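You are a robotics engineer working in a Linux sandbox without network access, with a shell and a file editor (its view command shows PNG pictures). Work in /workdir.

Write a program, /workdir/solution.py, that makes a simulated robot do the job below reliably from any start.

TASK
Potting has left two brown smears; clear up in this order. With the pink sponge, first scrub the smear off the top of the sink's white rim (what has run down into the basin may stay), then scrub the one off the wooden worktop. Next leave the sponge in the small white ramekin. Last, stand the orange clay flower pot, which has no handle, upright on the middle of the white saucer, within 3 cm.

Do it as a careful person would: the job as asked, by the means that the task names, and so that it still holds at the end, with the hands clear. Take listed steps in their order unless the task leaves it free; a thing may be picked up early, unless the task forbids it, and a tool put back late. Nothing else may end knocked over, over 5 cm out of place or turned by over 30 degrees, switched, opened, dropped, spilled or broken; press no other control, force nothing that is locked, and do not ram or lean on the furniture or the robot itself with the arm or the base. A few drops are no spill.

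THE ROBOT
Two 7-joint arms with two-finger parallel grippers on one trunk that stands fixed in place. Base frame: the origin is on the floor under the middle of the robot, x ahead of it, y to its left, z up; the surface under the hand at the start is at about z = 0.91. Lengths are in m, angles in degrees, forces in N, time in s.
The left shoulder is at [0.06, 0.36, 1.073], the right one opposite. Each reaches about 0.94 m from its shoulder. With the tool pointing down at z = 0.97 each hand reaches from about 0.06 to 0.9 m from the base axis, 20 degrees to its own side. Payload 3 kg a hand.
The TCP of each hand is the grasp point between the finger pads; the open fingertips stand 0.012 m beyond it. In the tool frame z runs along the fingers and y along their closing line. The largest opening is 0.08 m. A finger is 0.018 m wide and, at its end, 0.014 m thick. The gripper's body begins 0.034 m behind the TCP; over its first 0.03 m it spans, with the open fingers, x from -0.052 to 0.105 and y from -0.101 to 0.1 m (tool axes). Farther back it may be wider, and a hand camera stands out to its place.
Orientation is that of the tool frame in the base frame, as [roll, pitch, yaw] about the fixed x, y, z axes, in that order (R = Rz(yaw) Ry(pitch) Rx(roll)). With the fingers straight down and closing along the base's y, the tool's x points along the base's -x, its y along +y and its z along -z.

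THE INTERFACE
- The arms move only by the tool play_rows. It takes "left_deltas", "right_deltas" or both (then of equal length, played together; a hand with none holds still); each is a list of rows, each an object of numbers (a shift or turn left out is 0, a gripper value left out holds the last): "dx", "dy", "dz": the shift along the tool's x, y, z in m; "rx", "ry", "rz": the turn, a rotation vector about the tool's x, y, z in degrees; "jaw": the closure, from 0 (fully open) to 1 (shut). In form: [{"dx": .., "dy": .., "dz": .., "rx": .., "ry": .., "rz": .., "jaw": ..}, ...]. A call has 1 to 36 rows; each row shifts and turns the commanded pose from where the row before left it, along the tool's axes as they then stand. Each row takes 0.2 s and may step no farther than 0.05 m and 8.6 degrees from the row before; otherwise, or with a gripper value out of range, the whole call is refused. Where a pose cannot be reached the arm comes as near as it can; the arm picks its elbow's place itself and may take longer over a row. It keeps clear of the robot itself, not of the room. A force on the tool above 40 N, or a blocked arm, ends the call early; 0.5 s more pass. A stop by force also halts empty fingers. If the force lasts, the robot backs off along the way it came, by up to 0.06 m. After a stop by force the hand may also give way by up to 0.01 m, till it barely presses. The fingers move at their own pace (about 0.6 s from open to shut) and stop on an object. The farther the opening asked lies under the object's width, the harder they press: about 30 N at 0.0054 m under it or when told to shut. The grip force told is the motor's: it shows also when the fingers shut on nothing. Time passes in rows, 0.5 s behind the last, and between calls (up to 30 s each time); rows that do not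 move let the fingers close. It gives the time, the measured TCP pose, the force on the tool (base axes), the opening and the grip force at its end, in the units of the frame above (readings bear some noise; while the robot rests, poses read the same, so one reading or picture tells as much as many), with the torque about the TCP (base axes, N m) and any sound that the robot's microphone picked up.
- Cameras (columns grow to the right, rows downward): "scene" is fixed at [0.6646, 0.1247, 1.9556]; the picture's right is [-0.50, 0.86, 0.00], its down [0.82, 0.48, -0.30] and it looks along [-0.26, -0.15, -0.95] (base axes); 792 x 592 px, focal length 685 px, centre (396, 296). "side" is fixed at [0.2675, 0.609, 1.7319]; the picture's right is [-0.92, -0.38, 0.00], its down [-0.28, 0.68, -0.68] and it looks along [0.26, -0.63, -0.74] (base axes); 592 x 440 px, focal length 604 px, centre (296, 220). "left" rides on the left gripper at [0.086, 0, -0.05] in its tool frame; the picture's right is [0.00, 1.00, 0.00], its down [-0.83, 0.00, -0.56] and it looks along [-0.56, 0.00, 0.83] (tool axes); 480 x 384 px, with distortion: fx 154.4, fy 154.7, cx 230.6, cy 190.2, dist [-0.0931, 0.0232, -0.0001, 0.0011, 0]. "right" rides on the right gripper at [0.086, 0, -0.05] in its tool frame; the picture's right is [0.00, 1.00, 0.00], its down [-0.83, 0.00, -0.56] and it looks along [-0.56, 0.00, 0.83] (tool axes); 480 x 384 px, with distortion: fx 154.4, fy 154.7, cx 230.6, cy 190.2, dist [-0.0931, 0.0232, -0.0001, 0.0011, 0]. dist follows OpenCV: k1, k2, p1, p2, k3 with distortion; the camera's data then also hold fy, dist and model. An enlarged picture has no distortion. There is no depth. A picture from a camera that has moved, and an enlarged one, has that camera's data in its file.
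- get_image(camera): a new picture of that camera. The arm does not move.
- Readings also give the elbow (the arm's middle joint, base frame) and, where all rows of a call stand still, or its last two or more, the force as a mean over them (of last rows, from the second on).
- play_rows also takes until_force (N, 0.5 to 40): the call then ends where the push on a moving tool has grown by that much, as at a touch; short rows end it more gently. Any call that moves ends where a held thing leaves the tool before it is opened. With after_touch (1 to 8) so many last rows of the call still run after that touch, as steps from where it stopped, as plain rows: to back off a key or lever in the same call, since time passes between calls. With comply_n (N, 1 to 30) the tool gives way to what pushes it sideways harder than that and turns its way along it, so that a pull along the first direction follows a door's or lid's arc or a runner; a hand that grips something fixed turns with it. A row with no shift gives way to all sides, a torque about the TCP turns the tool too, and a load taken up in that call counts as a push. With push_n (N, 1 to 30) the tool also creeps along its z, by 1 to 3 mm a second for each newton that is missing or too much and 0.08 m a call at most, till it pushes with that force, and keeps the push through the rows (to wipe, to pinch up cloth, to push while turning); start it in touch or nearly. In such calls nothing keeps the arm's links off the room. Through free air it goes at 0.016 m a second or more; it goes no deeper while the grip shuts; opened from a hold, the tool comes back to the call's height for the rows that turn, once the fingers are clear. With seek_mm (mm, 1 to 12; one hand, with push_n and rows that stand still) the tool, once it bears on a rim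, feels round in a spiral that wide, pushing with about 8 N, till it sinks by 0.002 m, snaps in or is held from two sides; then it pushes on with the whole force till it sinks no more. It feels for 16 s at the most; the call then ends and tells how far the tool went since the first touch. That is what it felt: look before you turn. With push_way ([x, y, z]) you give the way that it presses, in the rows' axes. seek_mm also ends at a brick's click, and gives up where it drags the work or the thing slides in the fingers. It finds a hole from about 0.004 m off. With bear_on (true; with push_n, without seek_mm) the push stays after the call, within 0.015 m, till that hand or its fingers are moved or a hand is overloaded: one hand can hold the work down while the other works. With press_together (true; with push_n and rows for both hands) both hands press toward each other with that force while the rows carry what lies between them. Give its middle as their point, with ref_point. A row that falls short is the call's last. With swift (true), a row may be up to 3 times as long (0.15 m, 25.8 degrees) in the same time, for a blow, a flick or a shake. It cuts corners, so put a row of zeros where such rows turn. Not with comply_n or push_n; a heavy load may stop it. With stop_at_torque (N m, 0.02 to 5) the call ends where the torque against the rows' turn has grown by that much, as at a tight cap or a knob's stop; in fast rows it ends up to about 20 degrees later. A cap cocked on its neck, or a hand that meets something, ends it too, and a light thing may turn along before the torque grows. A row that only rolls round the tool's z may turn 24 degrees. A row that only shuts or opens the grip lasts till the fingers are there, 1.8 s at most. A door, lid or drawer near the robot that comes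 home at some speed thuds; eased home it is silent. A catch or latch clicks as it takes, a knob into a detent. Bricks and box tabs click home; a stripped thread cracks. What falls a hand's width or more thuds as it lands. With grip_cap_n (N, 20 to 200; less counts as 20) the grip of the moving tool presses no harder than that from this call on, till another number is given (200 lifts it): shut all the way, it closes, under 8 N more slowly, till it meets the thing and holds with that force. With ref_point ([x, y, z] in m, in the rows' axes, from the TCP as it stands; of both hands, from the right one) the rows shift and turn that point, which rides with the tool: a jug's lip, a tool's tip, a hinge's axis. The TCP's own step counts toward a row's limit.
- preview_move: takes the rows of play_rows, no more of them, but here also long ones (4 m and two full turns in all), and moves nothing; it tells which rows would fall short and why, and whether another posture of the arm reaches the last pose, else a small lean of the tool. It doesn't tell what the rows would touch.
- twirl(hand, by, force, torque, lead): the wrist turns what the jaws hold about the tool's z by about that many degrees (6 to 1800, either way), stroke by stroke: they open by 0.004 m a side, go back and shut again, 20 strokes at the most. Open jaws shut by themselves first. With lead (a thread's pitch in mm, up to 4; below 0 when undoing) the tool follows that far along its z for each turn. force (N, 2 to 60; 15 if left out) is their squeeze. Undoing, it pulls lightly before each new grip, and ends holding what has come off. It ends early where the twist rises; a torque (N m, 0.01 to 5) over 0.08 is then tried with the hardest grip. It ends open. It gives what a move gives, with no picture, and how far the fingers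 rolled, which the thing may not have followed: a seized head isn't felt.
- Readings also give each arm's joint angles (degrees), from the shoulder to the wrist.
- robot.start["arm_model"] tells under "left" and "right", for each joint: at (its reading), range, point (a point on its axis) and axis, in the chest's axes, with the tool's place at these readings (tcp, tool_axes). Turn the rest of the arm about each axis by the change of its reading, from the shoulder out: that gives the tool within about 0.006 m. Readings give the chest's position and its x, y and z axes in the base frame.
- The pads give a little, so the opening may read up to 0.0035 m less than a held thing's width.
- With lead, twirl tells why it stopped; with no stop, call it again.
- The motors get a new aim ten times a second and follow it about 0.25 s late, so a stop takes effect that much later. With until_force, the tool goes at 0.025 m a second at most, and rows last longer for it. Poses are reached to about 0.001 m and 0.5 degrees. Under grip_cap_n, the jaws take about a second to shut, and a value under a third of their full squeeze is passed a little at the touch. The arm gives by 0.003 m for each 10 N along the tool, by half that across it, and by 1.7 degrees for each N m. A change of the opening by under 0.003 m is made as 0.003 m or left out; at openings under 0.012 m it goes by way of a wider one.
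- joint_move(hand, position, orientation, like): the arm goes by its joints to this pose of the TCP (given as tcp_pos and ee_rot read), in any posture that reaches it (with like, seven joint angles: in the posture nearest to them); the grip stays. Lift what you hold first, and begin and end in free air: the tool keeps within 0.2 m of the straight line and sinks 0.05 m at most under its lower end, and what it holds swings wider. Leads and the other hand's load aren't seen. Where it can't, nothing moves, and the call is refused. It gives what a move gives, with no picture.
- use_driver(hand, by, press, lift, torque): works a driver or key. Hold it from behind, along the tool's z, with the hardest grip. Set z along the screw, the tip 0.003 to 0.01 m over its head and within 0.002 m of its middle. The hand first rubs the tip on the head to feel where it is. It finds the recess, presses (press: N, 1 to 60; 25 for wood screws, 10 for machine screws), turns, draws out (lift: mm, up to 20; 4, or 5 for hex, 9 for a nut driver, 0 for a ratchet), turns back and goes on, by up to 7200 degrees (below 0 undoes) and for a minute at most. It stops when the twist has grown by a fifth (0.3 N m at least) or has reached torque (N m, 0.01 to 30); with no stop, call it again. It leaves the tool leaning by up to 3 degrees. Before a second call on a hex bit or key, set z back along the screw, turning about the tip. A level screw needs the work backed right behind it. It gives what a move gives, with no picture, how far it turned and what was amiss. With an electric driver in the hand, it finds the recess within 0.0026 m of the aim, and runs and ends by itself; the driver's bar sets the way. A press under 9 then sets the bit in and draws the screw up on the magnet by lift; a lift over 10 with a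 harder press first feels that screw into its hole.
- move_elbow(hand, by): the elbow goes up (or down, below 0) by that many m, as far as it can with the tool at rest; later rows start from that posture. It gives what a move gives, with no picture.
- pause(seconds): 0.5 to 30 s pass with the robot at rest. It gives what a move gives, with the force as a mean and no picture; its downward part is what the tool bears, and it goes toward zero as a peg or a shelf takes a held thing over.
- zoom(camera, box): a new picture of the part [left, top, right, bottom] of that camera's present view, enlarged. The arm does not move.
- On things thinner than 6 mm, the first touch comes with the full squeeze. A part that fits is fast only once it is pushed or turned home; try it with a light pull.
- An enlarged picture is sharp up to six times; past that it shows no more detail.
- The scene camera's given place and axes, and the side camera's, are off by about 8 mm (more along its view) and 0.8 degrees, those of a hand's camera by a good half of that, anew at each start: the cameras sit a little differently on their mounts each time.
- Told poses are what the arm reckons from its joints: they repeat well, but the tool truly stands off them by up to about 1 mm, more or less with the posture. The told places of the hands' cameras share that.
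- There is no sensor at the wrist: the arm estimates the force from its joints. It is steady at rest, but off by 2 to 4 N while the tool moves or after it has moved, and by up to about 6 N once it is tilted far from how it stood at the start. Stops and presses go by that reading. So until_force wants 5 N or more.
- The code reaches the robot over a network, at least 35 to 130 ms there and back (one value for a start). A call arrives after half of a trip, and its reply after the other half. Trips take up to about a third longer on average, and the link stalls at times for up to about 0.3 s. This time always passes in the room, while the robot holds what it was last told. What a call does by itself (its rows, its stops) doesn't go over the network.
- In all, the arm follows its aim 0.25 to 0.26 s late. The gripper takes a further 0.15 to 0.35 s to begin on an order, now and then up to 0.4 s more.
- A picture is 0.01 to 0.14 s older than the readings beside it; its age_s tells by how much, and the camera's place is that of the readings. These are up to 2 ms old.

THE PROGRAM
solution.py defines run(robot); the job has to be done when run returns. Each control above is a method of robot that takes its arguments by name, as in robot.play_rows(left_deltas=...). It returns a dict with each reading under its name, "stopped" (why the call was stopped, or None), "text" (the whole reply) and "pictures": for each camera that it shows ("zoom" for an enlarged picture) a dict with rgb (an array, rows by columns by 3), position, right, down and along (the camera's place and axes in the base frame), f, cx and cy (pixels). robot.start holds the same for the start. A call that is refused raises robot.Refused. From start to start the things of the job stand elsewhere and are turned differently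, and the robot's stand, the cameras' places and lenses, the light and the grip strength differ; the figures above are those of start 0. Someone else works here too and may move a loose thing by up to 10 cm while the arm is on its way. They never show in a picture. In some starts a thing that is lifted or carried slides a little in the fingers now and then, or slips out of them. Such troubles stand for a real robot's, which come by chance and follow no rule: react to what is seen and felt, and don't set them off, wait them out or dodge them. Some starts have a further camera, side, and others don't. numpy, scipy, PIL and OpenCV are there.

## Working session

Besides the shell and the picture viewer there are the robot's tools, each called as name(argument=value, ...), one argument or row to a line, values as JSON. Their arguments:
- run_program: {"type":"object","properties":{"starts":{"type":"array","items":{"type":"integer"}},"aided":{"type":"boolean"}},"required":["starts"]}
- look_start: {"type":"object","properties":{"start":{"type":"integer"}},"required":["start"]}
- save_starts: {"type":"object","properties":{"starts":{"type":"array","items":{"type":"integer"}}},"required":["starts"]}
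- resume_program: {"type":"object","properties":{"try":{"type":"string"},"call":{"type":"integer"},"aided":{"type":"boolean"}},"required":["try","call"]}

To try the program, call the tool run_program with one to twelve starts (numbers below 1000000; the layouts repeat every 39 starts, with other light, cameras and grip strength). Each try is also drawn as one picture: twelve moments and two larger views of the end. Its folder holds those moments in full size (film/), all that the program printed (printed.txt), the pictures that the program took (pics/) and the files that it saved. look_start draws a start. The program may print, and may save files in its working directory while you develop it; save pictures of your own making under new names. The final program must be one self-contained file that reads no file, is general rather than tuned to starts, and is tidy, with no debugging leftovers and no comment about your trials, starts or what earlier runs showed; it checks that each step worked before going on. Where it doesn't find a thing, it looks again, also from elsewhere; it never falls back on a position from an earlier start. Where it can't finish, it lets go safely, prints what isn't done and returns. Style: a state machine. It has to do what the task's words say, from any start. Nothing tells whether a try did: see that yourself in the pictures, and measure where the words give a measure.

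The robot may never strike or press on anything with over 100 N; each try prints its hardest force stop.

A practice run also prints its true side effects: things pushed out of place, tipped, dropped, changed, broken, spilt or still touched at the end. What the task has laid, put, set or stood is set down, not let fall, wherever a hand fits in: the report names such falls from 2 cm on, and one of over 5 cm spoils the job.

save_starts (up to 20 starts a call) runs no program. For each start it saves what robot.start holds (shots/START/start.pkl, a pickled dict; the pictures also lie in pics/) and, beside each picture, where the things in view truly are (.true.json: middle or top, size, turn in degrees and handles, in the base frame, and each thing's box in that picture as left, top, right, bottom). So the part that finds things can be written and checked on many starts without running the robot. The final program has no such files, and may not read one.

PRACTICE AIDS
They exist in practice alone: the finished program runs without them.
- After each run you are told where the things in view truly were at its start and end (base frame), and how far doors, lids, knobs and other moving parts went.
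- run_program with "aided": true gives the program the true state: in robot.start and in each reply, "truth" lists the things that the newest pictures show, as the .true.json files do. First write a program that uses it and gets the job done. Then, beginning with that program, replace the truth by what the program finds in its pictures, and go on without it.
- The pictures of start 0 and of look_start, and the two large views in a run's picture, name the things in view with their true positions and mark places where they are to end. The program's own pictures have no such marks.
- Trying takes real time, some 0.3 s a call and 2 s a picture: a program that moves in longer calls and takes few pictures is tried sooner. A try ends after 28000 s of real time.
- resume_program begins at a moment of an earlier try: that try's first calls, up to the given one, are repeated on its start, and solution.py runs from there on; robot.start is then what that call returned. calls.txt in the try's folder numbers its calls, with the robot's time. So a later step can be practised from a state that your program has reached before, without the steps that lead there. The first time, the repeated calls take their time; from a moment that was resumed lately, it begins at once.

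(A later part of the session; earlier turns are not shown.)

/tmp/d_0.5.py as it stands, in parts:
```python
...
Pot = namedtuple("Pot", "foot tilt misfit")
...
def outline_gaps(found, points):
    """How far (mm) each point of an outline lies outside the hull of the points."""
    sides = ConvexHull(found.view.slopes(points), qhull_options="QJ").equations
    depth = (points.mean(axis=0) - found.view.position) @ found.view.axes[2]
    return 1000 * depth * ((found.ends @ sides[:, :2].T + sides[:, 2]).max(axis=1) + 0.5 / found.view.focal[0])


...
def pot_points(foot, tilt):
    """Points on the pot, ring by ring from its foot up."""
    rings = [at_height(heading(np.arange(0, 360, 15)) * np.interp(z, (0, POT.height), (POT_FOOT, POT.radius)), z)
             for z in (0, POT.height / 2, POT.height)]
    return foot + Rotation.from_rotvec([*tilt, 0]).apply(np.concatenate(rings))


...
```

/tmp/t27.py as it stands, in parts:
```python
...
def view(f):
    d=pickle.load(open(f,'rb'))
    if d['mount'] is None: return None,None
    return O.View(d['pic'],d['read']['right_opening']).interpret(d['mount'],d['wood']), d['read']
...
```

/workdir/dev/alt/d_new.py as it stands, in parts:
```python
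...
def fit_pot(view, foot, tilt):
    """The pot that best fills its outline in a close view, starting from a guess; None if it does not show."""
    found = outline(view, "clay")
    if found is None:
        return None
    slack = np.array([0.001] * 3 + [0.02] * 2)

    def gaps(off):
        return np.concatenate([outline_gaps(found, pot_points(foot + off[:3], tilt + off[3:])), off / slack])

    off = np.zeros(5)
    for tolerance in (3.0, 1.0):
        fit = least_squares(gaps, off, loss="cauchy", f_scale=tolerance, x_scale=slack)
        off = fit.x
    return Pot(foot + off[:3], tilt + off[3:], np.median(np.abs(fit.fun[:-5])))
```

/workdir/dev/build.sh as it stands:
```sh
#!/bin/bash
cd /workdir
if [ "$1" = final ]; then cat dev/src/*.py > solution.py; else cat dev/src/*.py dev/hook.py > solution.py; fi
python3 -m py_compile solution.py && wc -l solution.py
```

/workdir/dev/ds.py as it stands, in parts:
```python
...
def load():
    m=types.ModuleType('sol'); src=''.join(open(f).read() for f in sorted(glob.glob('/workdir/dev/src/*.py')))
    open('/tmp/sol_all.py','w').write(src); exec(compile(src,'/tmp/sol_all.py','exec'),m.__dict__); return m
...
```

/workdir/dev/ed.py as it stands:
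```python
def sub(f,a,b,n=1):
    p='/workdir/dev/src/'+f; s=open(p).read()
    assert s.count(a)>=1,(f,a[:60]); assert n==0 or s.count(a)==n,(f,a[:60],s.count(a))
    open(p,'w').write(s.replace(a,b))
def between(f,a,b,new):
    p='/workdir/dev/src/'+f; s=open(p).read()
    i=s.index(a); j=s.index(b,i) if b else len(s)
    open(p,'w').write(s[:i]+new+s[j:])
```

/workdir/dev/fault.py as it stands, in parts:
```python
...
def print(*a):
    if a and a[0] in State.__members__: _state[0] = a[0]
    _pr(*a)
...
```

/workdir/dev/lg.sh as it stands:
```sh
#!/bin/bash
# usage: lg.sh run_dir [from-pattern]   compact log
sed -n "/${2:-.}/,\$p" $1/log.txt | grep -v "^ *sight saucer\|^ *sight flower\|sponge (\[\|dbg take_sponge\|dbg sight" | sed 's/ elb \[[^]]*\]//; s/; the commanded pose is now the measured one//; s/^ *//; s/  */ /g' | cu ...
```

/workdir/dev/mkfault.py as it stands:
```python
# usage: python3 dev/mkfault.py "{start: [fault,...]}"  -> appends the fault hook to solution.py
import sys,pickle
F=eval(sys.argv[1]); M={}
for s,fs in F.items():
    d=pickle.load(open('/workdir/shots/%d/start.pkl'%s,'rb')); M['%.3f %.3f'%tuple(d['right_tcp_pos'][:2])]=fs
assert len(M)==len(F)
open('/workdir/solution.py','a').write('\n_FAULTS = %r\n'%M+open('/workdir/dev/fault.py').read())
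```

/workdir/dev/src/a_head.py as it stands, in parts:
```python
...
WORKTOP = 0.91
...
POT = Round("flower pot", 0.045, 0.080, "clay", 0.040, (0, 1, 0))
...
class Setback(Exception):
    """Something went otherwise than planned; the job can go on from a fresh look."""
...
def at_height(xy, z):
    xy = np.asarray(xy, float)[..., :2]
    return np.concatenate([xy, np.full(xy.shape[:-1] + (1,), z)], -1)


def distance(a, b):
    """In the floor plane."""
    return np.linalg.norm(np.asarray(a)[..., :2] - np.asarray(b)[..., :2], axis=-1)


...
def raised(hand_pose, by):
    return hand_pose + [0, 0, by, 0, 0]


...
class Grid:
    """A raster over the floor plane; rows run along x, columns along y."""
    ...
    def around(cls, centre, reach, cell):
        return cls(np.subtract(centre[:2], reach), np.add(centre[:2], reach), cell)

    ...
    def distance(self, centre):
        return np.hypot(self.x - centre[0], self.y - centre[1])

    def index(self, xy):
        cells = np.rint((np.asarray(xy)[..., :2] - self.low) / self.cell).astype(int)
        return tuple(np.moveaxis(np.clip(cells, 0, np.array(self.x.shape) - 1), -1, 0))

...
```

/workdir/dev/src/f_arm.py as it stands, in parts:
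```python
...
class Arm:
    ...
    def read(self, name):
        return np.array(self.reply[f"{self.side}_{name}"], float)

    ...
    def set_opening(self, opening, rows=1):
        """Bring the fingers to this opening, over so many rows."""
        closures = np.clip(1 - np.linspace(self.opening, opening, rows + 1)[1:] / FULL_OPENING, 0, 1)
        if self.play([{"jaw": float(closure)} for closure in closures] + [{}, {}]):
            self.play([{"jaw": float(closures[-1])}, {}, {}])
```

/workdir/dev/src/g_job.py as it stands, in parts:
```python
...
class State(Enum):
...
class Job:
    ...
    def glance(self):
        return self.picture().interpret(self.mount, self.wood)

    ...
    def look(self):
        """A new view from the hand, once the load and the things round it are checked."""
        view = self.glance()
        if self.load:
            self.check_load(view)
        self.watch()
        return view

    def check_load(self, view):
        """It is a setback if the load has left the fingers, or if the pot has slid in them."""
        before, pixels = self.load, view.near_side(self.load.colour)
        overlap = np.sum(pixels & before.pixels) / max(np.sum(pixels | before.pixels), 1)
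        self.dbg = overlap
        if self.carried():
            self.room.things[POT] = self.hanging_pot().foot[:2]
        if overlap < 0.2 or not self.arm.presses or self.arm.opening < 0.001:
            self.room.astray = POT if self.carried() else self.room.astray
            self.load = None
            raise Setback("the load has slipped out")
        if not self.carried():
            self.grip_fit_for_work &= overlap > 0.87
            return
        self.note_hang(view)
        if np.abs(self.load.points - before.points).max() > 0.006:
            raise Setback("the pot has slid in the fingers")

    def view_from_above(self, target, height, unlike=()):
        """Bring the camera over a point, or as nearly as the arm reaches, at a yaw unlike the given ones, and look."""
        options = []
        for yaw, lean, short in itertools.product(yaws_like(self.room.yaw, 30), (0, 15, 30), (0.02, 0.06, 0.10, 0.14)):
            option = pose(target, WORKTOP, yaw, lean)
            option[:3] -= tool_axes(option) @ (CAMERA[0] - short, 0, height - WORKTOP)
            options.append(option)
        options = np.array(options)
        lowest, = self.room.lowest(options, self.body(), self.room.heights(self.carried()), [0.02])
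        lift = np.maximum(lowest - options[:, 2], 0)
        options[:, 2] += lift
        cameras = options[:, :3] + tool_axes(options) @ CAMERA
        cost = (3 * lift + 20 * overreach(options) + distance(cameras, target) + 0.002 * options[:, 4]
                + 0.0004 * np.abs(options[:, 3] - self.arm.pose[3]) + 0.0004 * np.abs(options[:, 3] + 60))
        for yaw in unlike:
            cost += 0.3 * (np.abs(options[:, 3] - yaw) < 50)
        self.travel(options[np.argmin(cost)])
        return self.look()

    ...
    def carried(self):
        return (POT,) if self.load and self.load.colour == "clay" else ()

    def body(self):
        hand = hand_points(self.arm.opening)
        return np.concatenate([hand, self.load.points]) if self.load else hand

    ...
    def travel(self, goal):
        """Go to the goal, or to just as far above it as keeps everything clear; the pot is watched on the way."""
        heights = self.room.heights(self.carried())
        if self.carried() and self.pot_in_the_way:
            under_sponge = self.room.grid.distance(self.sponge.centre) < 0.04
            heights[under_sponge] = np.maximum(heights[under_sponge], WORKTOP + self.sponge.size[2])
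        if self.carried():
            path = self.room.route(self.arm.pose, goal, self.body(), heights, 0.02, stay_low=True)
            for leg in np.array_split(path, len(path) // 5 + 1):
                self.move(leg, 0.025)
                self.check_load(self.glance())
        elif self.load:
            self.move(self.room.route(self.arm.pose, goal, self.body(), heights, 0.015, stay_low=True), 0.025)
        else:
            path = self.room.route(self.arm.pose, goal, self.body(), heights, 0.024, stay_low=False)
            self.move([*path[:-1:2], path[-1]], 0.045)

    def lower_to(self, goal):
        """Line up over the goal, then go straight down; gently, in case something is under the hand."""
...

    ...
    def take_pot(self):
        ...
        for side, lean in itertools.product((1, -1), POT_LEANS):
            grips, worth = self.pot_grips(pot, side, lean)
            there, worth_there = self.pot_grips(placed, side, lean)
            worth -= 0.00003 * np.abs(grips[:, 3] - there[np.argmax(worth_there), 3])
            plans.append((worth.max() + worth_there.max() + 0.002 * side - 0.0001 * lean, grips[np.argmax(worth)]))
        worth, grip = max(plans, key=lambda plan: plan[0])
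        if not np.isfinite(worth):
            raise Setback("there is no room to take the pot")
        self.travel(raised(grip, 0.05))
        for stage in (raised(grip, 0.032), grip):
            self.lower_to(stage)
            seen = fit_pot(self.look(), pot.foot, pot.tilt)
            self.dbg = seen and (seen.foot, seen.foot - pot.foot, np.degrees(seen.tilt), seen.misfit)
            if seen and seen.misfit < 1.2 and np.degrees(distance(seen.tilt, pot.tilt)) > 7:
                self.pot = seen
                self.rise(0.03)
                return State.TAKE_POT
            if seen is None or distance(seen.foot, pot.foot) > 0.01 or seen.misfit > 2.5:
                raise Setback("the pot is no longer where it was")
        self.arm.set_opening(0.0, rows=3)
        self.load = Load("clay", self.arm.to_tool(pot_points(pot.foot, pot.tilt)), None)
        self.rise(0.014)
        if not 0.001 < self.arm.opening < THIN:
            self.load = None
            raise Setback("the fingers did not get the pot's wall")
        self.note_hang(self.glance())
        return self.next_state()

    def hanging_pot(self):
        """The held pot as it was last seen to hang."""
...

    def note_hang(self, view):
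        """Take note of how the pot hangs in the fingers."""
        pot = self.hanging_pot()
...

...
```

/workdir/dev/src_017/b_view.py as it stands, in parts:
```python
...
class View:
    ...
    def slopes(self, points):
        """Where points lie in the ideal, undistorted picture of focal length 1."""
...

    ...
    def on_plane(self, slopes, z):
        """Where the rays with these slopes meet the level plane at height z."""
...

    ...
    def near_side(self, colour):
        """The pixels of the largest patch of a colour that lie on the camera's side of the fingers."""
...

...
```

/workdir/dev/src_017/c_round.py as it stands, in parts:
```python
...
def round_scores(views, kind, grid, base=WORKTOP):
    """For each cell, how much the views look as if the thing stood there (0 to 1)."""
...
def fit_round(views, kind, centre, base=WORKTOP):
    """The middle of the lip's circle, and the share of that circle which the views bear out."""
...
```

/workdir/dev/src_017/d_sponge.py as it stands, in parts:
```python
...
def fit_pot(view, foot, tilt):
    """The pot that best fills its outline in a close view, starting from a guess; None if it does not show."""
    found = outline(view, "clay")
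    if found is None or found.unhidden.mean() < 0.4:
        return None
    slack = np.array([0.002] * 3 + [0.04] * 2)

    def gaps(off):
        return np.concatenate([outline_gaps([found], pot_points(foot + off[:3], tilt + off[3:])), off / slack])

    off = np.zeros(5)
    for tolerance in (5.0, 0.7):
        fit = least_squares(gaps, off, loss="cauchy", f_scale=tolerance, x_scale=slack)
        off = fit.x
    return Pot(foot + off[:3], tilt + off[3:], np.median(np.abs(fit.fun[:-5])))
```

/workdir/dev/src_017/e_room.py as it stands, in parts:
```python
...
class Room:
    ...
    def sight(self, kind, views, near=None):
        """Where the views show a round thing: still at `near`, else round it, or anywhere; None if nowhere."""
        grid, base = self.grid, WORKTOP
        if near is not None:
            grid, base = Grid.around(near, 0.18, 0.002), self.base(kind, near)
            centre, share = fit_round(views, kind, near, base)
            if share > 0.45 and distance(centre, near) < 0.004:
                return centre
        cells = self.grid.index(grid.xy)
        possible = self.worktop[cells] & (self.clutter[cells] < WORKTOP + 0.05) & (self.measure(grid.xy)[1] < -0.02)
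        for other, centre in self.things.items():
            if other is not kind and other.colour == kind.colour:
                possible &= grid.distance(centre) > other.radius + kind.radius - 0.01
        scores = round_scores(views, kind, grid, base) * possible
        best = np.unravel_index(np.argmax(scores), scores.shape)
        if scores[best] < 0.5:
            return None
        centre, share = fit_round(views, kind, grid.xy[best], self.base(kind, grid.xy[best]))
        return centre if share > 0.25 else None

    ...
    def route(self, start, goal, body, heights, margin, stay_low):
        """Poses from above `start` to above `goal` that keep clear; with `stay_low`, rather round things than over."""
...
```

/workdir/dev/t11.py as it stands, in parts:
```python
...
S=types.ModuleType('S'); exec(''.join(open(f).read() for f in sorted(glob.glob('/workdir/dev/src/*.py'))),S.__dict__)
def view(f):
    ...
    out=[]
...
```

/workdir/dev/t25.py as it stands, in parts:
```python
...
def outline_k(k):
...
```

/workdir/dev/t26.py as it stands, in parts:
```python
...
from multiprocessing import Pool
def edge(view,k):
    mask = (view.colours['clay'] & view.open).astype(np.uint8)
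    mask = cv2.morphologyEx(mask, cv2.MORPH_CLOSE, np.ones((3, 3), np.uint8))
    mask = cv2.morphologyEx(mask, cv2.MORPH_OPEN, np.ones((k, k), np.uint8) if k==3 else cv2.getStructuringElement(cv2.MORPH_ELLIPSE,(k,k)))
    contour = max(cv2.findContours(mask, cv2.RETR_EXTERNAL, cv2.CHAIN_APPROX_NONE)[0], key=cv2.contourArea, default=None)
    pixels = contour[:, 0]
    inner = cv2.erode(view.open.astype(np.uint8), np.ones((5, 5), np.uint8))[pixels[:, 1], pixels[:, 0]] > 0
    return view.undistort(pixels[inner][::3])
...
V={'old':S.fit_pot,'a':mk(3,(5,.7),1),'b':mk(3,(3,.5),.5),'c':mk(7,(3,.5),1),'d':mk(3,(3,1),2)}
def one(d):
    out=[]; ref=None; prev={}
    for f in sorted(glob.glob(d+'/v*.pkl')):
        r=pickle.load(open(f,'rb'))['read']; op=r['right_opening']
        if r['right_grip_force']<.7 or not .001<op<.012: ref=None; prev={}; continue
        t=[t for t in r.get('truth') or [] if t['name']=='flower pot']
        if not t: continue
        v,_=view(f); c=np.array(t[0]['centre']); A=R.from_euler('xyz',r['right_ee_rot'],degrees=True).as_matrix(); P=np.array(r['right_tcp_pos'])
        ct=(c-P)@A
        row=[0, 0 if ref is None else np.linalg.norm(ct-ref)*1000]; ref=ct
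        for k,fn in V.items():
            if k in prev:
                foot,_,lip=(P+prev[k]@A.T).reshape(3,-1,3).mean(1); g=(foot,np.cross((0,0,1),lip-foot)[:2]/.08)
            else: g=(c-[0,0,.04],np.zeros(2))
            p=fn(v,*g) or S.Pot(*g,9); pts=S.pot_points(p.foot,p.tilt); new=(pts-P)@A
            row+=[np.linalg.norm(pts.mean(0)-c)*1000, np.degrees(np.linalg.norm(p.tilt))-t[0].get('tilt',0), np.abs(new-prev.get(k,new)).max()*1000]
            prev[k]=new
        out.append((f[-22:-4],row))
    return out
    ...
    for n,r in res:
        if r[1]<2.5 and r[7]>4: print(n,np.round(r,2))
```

View /workdir/view/v.png

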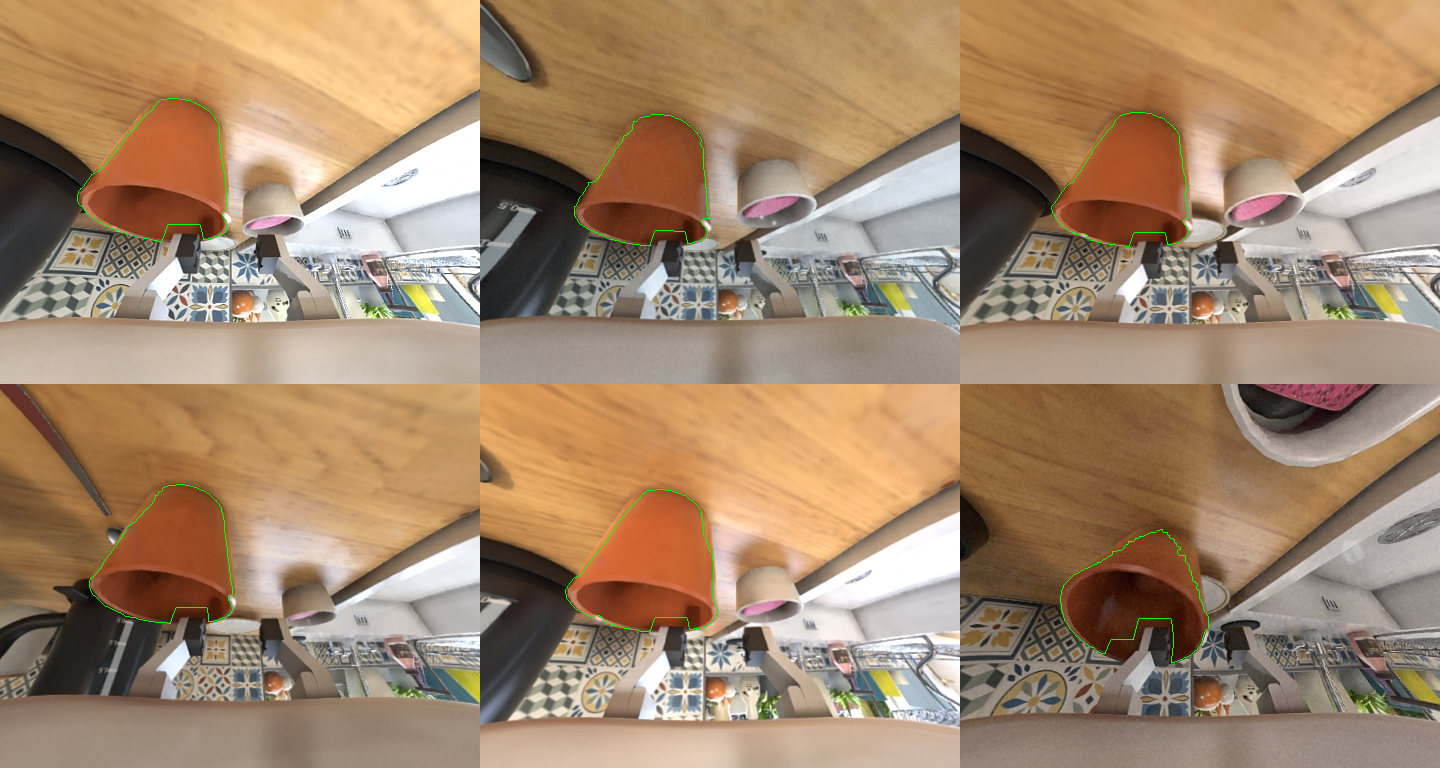

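```bash
cd /workdir; python3 - <<'E'
s=open('/workdir/dev/t26.py').read()
i=s.index('def edge('); j=s.index('def one(')
s=s[:i]+'''from t25 import outline_k
def mk(k,tols,prior):
  def fit_pot(view,foot,tilt):
    found=outline_k(k)(view,'clay'); slack=np.array([.002]*3+[.04]*2)
    def gaps(off):
        return np.concatenate([S.outline_gaps([found], S.pot_points(foot + off[:3], tilt + off[3:])), prior*off / slack])
    off=np.zeros(5)
    for tol in tols:
        fit=least_squares(gaps,off,loss='cauchy',f_scale=tol,x_scale=slack); off=fit.x
    return S.Pot(foot+off[:3],tilt+off[3:],np.median(np.abs(fit.fun[:-5])))
  return fit_pot
V={'3,2':mk(3,(5,1),2),'9,1':mk(9,(5,1),1),'9,2':mk(9,(5,1),2),'15,1':mk(15,(5,1),1),'15,2':mk(15,(5,1),2),'9,2,3':mk(9,(3,1.5),2)}
'''+s[j:]
s=s.replace("if r[1]<2.5 and r[7]>4","if 0")
open('/workdir/dev/t28.py','w').write(s)
E
python3 dev/t28.py runs/015_* runs/016_* runs/017_* runs/018_*
```

```text
225 ['3,2', '9,1', '9,2', '15,1', '15,2', '9,2,3']
50 [2.2 1.1 0.8 2.5 1.1 0.9 2.5 1.1 0.8 3.1 1.3 0.9 3.  1.2 0.7 2.5 1.2 0.8]
90 [3.6 2.6 3.1 4.5 3.2 3.7 4.2 2.9 2.9 5.  3.8 3.2 4.8 3.4 2.6 4.  2.7 2.7]
97 [6.  3.1 7.5 6.2 6.7 7.3 5.5 4.3 5.  5.7 5.8 6.4 5.6 5.  5.8 5.2 3.3 4.7]
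100 [ 7.8  3.8  9.3 14.4  9.3 14.5 15.3  6.5 12.  16.4  8.1 13.4 12.8  6.1 13.5 15.   6.6  9.2]
[[ 5.7  2.2 -1.8  8.2  2.8  1.2  8.9  2.3 -0.9  7.3  3.2  1.1  9.2  3.1  0.6  8.8  2.2 -1.6  7.1]
 [ 7.5  1.8  1.2 19.4  1.9  1.  18.9  2.1  1.1 19.2  2.1  1.  17.3  2.3  1.  17.4  2.1  0.9 19. ]
 [ 6.8  1.9 -1.1  8.2  2.3 -0.8  8.9  2.1 -1.4  8.4  2.7 -0.4  8.2  2.4 -1.2  7.8  2.1 -1.5  8.4]
 [31.9  1.7  1.  58.7  1.6  1.3 59.4  1.6  1.3 59.3  1.6  1.5 59.9  1.6  1.5 59.8  1.5  1.8 59.4]
 [ 2.8  0.8  0.5 15.9  0.4 -0.  16.7  0.3  1.4 16.2  0.6  1.5 16.3  0.6  2.4 16.   0.4  1.8 16.2]
 [ 7.3  2.4 -0.6  8.4  2.5 -0.   8.5  2.4 -0.6  8.1  2.8 -0.1  8.9  2.7 -0.2  9.1  2.2 -0.9  7.9]]
```

```bash
cd /workdir; python3 - <<'E'
import sys; sys.path.insert(0,'/workdir/dev')
from ed import *
sub('d_sponge.py',"slack = np.array([0.002] * 3 + [0.04] * 2)","slack = np.array([0.001] * 3 + [0.02] * 2)")
sub('d_sponge.py',"for tolerance in (5.0, 0.7):","for tolerance in (5.0, 1.0):")
E
cp dev/src/d_sponge.py dev/alt/d_new.py; python3 dev/t27.py runs/016_* runs/017_start35 runs/018_* | grep -v "^s "|tail -48
```

```text
p1 26 [0 0 0 0 0 0 0 0]
  50 [1.01 0.   0.97 0.7  0.44 0.95 0.38 0.52]
  90 [1.01 0.   1.48 1.45 0.61 1.41 0.82 0.62]
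  97 [1.01 0.   2.38 1.87 0.67 2.31 1.04 0.68]
  100 [1.01 0.   3.86 1.94 0.71 3.85 1.45 0.69]
p2 26 [0 0 0 0 0 0 0 0]
  50 [0.98 0.   2.15 3.37 0.47 2.1  2.65 0.63]
  90 [0.98 0.   3.37 4.72 0.72 3.23 4.18 0.8 ]
  97 [0.98 0.   3.75 4.94 0.97 3.75 4.4  0.99]
  100 [0.98 0.   4.   5.04 1.12 3.93 4.44 1.08]
pt 017_start35/v027 [ 1.01 18.    1.57  1.98  0.38  1.64  2.11  0.44]
pt 017_start35/v029 [ 1.01 18.    1.63  1.81  0.44  1.72  2.05  0.47]
pt 017_start35/v031 [ 1.01 18.    1.71  1.48  0.24  1.75  1.59  0.28]
pt 017_start35/v033 [ 1.01 18.    1.94  1.97  0.34  1.97  2.02  0.39]
pt 017_start35/v035 [ 1.01 18.    1.79  1.66  0.43  1.86  1.84  0.52]
pt 017_start35/v037 [ 1.01 18.    1.65  1.72  0.42  1.71  1.79  0.44]
pt 017_start35/v039 [ 1.01 18.    1.51  1.66  0.22  1.53  1.73  0.25]
pt 018_start1/v035 [ 1.01 21.    5.02  4.51  0.68  5.    4.59  0.7 ]
pt 018_start1/v036 [ 1.02 21.    5.87  0.42  0.43  5.7   0.36  0.46]
pt 018_start1/v037 [ 0.98 21.    6.35 -4.75  0.48  6.18 -3.36  0.63]
pt 018_start10/v035 [ 1.01 24.    7.05  9.32  1.16  7.14  9.35  1.16]
pt 018_start10/v036 [ 1.01 24.    4.23 -5.06  0.56  3.64 -2.28  1.02]
pt 018_start10/v037 [ 1.02 24.    4.17  2.43  0.52  4.31  2.72  0.48]
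pt 018_start10/v038 [ 0.99 24.    4.24  0.41  0.52  3.97  0.51  0.58]
pt 018_start2/v038 [1.01 9.   1.68 1.91 0.51 1.64 2.15 0.55]
pt 018_start2/v040 [ 1.01 23.    2.17  3.26  0.47  2.34  3.39  0.6 ]
pt 018_start2/v041 [ 1.01 23.    2.64  1.83  0.64  2.54  1.78  0.62]
pt 018_start2/v042 [ 0.98 23.    4.48 -5.33  0.55  4.27 -5.71  0.46]
pt 018_start2/v043 [ 1.02 23.    2.99  4.56  0.65  3.04  4.16  0.68]
pt 018_start2/v044 [ 1.01 23.    3.13  1.14  0.7   2.98  1.09  0.75]
pt 018_start2/v045 [ 0.98 23.    4.66 -6.08  0.32  4.53 -5.93  0.32]
pt 018_start2/v046 [ 1.02 23.    1.61  2.21  0.54  1.7   2.43  0.59]
pt 018_start28/v039 [ 1.02 14.    2.19  3.1   0.28  2.21  1.97  0.4 ]
pt 018_start28/v040 [ 1.02 14.    2.61 -2.36  0.46  1.42  0.16  0.76]
pt 018_start28/v041 [ 0.99 14.    0.84  1.92  0.34  0.8   1.83  0.41]
pt 018_start35/v032 [ 1.01 19.    1.03  0.7   0.35  1.01  0.82  0.39]
pt 018_start35/v033 [ 1.02 19.    2.84  0.77  0.62  1.58  0.99  0.64]
pt 018_start35/v034 [ 0.99 19.    1.9  -2.89  0.24  1.89 -2.95  0.3 ]
pt 018_start4/v034 [ 1.01 19.    8.64  5.57  0.82  8.64  5.75  0.83]
pt 018_start4/v035 [ 1.01 19.    3.9  -9.    0.55  4.02 -8.68  0.67]
pt 018_start4/v036 [ 1.02 19.    6.02  4.45  1.14  9.46  0.27  1.03]
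pt 018_start4/v037 [ 0.98 19.    2.78 -2.4   0.68  2.89 -2.44  0.65]
pt 018_start6/v031 [ 1.02 12.    3.57 -2.99  0.46  4.99  1.34  0.95]
pt 018_start6/v032 [ 1.02 12.    2.64 -3.01  0.39  2.61 -2.96  0.42]
pt 018_start6/v033 [ 0.99 12.    3.83  6.65  0.53  3.73  5.8   0.77]
pt 018_start6/v034 [ 1.02 12.    1.74  0.15  0.44  1.69 -0.27  0.55]
pt 018_start6/v035 [ 0.99 12.    3.13  2.14  0.62  3.27  2.19  0.75]
pt 018_start6/v036 [ 1.01 11.    6.67 -1.4   0.4   6.76 -1.69  0.46]
```

```bash
cd /workdir; python3 - <<'E'
import sys; sys.path.insert(0,'/workdir/dev')
from ed import *
G='g_job.py'
between(G,"    def check_load(","    def view_from_above(",'''    def check_load(self, view):
        """Note if the load has slid in the fingers; it is a setback if it has left them."""
        pixels = view.near_side(self.load.colour)
        overlap = np.sum(pixels & self.load.pixels) / max(np.sum(pixels | self.load.pixels), 1)
        self.dbg = overlap
        if self.carried():
            self.room.things[POT] = self.hanging_pot().foot[:2]
        if overlap < 0.2 or not self.arm.presses or self.arm.opening < 0.001:
            self.room.astray = POT if self.carried() else self.room.astray
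            self.load = None
            raise Setback("the load has slipped out")
        if self.carried():
            self.note_hang(view)
        elif overlap < 0.87:
            self.grip_fit_for_work = False

''')
sub(G,'''            path = self.room.route(self.arm.pose, goal, self.body(), heights, 0.02, stay_low=True)
''','''            path, hung = self.room.route(self.arm.pose, goal, self.body(), heights, 0.02, stay_low=True), self.load.points
''')
sub(G,'''                self.check_load(self.glance())
        elif''','''                self.check_load(self.glance())
                if np.abs(self.load.points - hung).max() > 0.01:
                    raise Setback("the pot has slid in the fingers")
        elif''')
between(G,"        self.travel(raised(grip, 0.05))\n        for stage in (raised(grip, 0.032), grip):","        self.arm.set_opening(0.0, rows=3)",'''        self.travel(raised(grip, 0.055))
        for over in (0.055, 0.032, 0):
            self.lower_to(raised(grip, over))
            seen = fit_pot(self.look(), pot.foot, pot.tilt)
            self.dbg = seen and (seen.foot, seen.foot - pot.foot, np.degrees(seen.tilt), seen.misfit)
            if over and seen and seen.misfit < 1.3 and np.degrees(distance(seen.tilt, pot.tilt)) > 8:
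                self.pot = seen
                return State.TAKE_POT
            if seen is None or distance(seen.foot, pot.foot) > 0.012 or seen.misfit > 2.5:
                raise Setback("the pot is no longer where it was")
''')
E
dev/lg.sh runs/018_start1 LEAVE_SPONGE | sed 's/np.float64//g; s/array//g' | cut -c1-170 | head -40;  dev/lg.sh runs/018_start28 LEAVE_SPONGE | sed 's/np.float64//g; s/array//g' | cut -c1-170 | head -30; grep -h vacated runs/01[78]*/log.txt | sort | uniq -c
```

```text
100.4 LEAVE_SPONGE
pic 15 [0.503, -0.003, 0.999, -75.099, -0.1] op 0.0229 gf 5.6 F [ 0.5 -0.1 -0.2] sponge[0.505, -0.007, 0.982]
dbg check_load 0.9617784711388455
sight ramekin ([0.5038, -0.0002], 'err', [0.8, 1.8])
pic 16 [0.505, -0.004, 0.987, -75.6, -0.1] op 0.0229 gf 6.0 F [2.9 0.9 1.2] sponge[0.506, -0.007, 0.971]
dbg check_load 0.9363395225464191
sight ramekin ([0.504, -0.0001], 'err', [1.0, 1.9])
pic 17 [0.505, -0.003, 0.97, -75.299, 0.2] op 0.0232 gf 5.8 F [0.9 1.8 3.4] sponge[0.506, -0.007, 0.957]
sight ramekin ([0.6459, -0.0443], 'err', [142.9, -41.3])
110.5 setback: the ramekin has moved
110.5 RECOVER
pic 18 [0.505, -0.002, 0.98, -75.201, 0.3] op 0.0229 gf 6.1 F [2.5 0.5 2.3] sponge[0.507, -0.007, 0.965]
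dbg check_load 0.9644808743169399
dbg vacated ('ramekin', 0.14)
111.3 LEAVE_SPONGE
dbg vacated ('ramekin', 0.14)
pic 19 [0.648, -0.047, 0.998, -45.601, 0.1] op 0.0229 gf 5.5 F [-0.1 -0.3 0.5] sponge[0.65, -0.051, 0.982] amekin[0.508, -0.003, 0.933]
dbg check_load 0.9883346741753821
sight ramekin ([0.5092, 0.0007], 'err', [1.2, 3.7])
116.3 LEAVE_SPONGE
pic 20 [0.51, -0.002, 1.0, -75.003, -0.3] op 0.0229 gf 6.1 F [ 1.1 -0.2 0.9] sponge[0.511, -0.006, 0.984]
dbg check_load 0.9605314576006252
sight ramekin ([0.5084, -0.001], 'err', [0.4, 2.0])
pic 21 [0.509, -0.004, 0.986, -75.4, 0.2] op 0.0229 gf 5.9 F [1.1 0.2 3.3] sponge[0.51, -0.008, 0.97]
dbg check_load 0.93280483201208
sight ramekin ([0.5087, -0.0012], 'err', [0.7, 1.8])
pic 22 [0.51, -0.004, 0.97, -75.4, 0.2] op 0.0232 gf 6.6 F [1. 1. 3.4] sponge[0.511, -0.008, 0.958]
sight ramekin ([0.5094, -0.003], 'err', [1.4, 0.0])
129.4 PRESS_SPONGE_IN
pic 23 [0.513, -0.015, 0.999, -75.5, -0.2] op 0.0 gf 26.5 F [ 0.6 0.4 -0.6] sponge[0.51, -0.009, 0.947]
sight ramekin ([0.5097, -0.0025], 'err', [0.7, 1.5])
139.3 CHECK_SPONGE
pic 24 [0.542, -0.059, 1.025, -60.099, 0.2] op 0.0 gf 26.1 F [ 0.9 0.5 -0.3] sponge[0.509, -0.004, 0.933]
sight ramekin ([0.5099, -0.0008], 'err', [0.9, 2.2])
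dbg check_sponge 0.03297499342458102
141.1 FIND_POT
pic 25 [0.484, -0.182, 1.06, -60.1, -0.0] op 0.036 gf 0.0 F [0.6 0.9 1. ] 
145.1 TAKE_POT
pic 26 [0.44, -0.083, 1.011, 20.063, 21.9] op 0.036 gf 0.0 F [ 0.7 -1. 2.2] 
dbg take_pot (([ 0.4531, -0.1223, 0.9109]), ([-0.0006, 0.0012, 0.0009]), ([0.3048, 0.7616]), (0.32128800490205645))
128.9 LEAVE_SPONGE
pic 20 [0.53, -0.08, 0.998, -60.099, -0.2] op 0.0229 gf 5.0 F [ 0.5 0.2 -0.6] sponge[0.531, -0.081, 0.981]
dbg check_load 0.9768086715402067
sight ramekin ([0.5303, -0.0779], 'err', [1.3, 0.1])
pic 21 [0.532, -0.081, 0.988, -60.0, 0.2] op 0.0229 gf 5.5 F [-0.4 -0.9 0.7] sponge[0.533, -0.082, 0.971]
dbg check_load 0.9627344521224087
sight ramekin ([0.5303, -0.0781], 'err', [1.3, -0.1])
pic 22 [0.531, -0.08, 0.969, -60.5, -0.1] op 0.0232 gf 5.8 F [-0.2 0.1 1.3] sponge[0.532, -0.082, 0.956]
sight ramekin ([0.5312, -0.0796], 'err', [1.2, -0.6])
144.5 PRESS_SPONGE_IN
pic 23 [0.538, -0.09, 0.999, -60.0, 0.0] op 0.0 gf 22.6 F [ 0.6 0.8 -0.4] sponge[0.532, -0.083, 0.947]
sight ramekin ([0.5315, -0.0798], 'err', [1.5, 0.2])
154.6 CHECK_SPONGE
pic 24 [0.564, -0.136, 1.024, -60.1, -0.1] op 0.0 gf 22.6 F [-0.8 0.5 -1.2] sponge[0.529, -0.078, 0.934] er pot[0.53, -0.182, 0.95]
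dbg vacated ('flower pot', 0.58)
156.4 setback: the flower pot has left its place
156.4 RECOVER
158.0 FIND_AGAIN
pic 25 [0.648, -0.161, 1.06, 29.699, -0.2] op 0.0 gf 22.4 F [-0.5 0.7 -1. ] 
161.6 CHECK_SPONGE
pic 26 [0.597, -0.079, 1.025, -0.2, -0.0] op 0.0 gf 22.8 F [ 0.7 -0.3 0. ] 
sight ramekin ([0.529, -0.0764], 'err', [0.0, 1.6])
dbg check_sponge 0.03403166068749405
164.4 FIND_POT
pic 27 [0.587, -0.148, 1.06, 29.601, 0.3] op 0.036 gf 0.0 F [ 0.5 0.7 -0.8] 
168.6 TAKE_POT
pic 28 [0.501, -0.148, 1.011, 40.1, 22.2] op 0.036 gf 0.0 F [-0.3 -0.6 0. ] 
dbg take_pot (([ 0.528 , -0.1808, 0.9102]), ([-0.0013, 0.0005, 0.0002]), ([0.7302, 1.8068]), (0.4228294875865466))
pic 29 [0.503, -0.15, 0.979, 40.1, 22.2] op 0.036 gf 0.2 F [-0.2 -1.1 0.1] 
dbg take_pot (([ 0.5273, -0.181 , 0.9095]), ([-0.0021, 0.0004, -0.0005]), ([0.7081, 4.4561]), (0.43978079612060234))
      2          dbg vacated ('flower pot', 0.03)
      3          dbg vacated ('flower pot', 0.04)
      3          dbg vacated ('flower pot', 0.06)
      2          dbg vacated ('flower pot', 0.07)
      1          dbg vacated ('flower pot', 0.55)
      1          dbg vacated ('flower pot', 0.58)
      1          dbg vacated ('flower pot', 0.73)
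      2          dbg vacated ('ramekin', 0.03)
      1          dbg vacated ('ramekin', 0.06)
      1          dbg vacated ('ramekin', 0.07)
      2          dbg vacated ('ramekin', 0.09)
      1          dbg vacated ('ramekin', 0.1)
      2          dbg vacated ('ramekin', 0.12)
      2          dbg vacated ('ramekin', 0.14)
      1          dbg vacated ('saucer', 0.14)
```

```bash
cd /workdir; cat > dev/t29.py <<'E'
import sys; sys.path.insert(0,'/workdir/dev')
from t11 import *
import cv2
f='/workdir/runs/018_start1/v017.pkl'; v,r=view(f)
im=pickle.load(open(f,'rb'))['pic']['rgb'][:,:,::-1].copy()
im=cv2.resize(im,None,fx=2,fy=2)
for c in ((.6459,-.0443),(.504,-.001)):
    c=np.array(c)
    for p in v.pixels(S.at_height(c+.0425*S.AROUND,.955)): cv2.circle(im,tuple((2*p).astype(int).tolist()),1,(0,255,0),-1)
    g=S.Grid.around(c,.06,.002); print(S.fit_round([v],S.RAMEKIN,c), S.round_scores([v],S.RAMEKIN,g)[g.index(c)])
cv2.imwrite('/workdir/view/v.png',im)
E
python3 dev/t29.py
```

```text
(array([ 0.64596251, -0.04426537]), 0.4) 0.73162717
(array([ 0.50472992, -0.00230743]), 0.43333333333333335) 0.5286029
```

View /workdir/view/v.png

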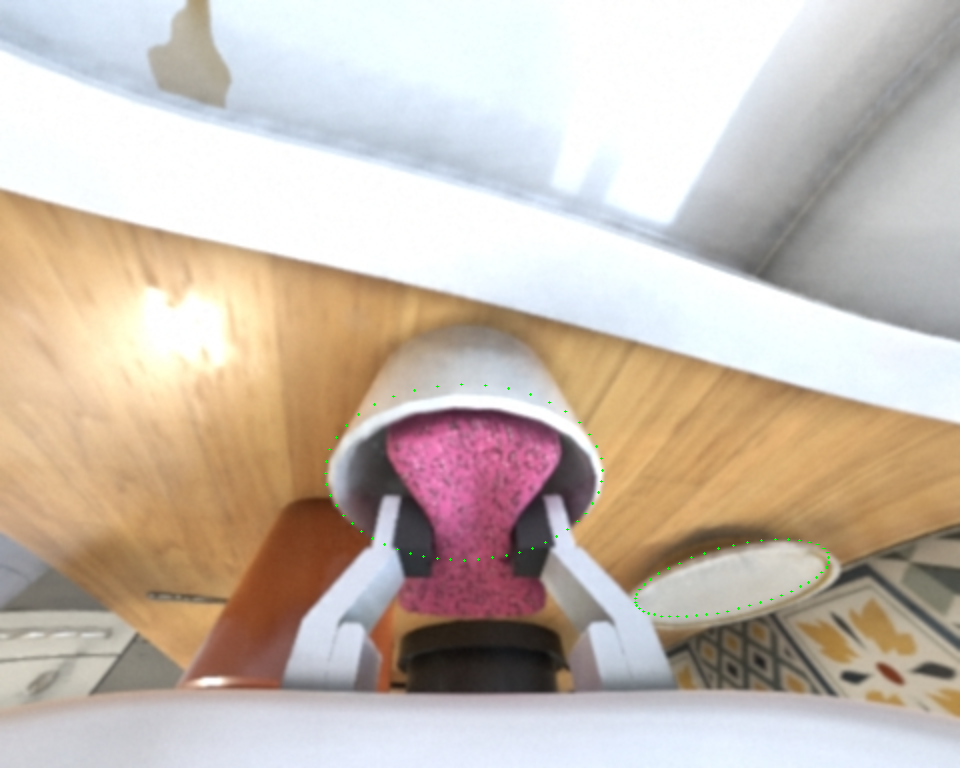

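```bash
cd /workdir; python3 - <<'E'
import sys; sys.path.insert(0,'/workdir/dev')
from ed import *
sub('e_room.py','''                possible &= grid.distance(centre) > other.radius + kind.radius - 0.01
''','''                possible &= grid.distance(centre) > other.radius + kind.radius - 0.01
                in_line = views[-1].on_plane(views[-1].slopes(at_height(centre, WORKTOP + other.height)), base + kind.height)
                possible &= grid.distance(in_line) > kind.radius
''')
E
dev/build.sh;  python3 dev/mkfault.py "{2:[dict(what='drop',state='STAND_POT',near=.075)], 4:[dict(what='drop',state='STAND_POT',near=.06)], 11:[dict(what='drop',state='STAND_POT',near=.07)], 15:[dict(what='drop',state='STAND_POT',near=.1)], 16:[dict(what='drop',state='SCRUB_RIM',call=3,at=.5,up=.03)], 19:[dict(what='belief',state='STAND_POT',kind='saucer',by=[-.07,.05])], 20:[dict(what='drop',state='LEAVE_SPONGE',at=.7)], 36:[dict(what='drop',state='LEAVE_SPONGE',at=.85)], 38:[dict(what='drop',state='SCRUB_WORKTOP',call=4,at=.5)], 0:[dict(what='drop',state='SCRUB_WORKTOP',at=.3)]}"
```

```text
1540 solution.py
```

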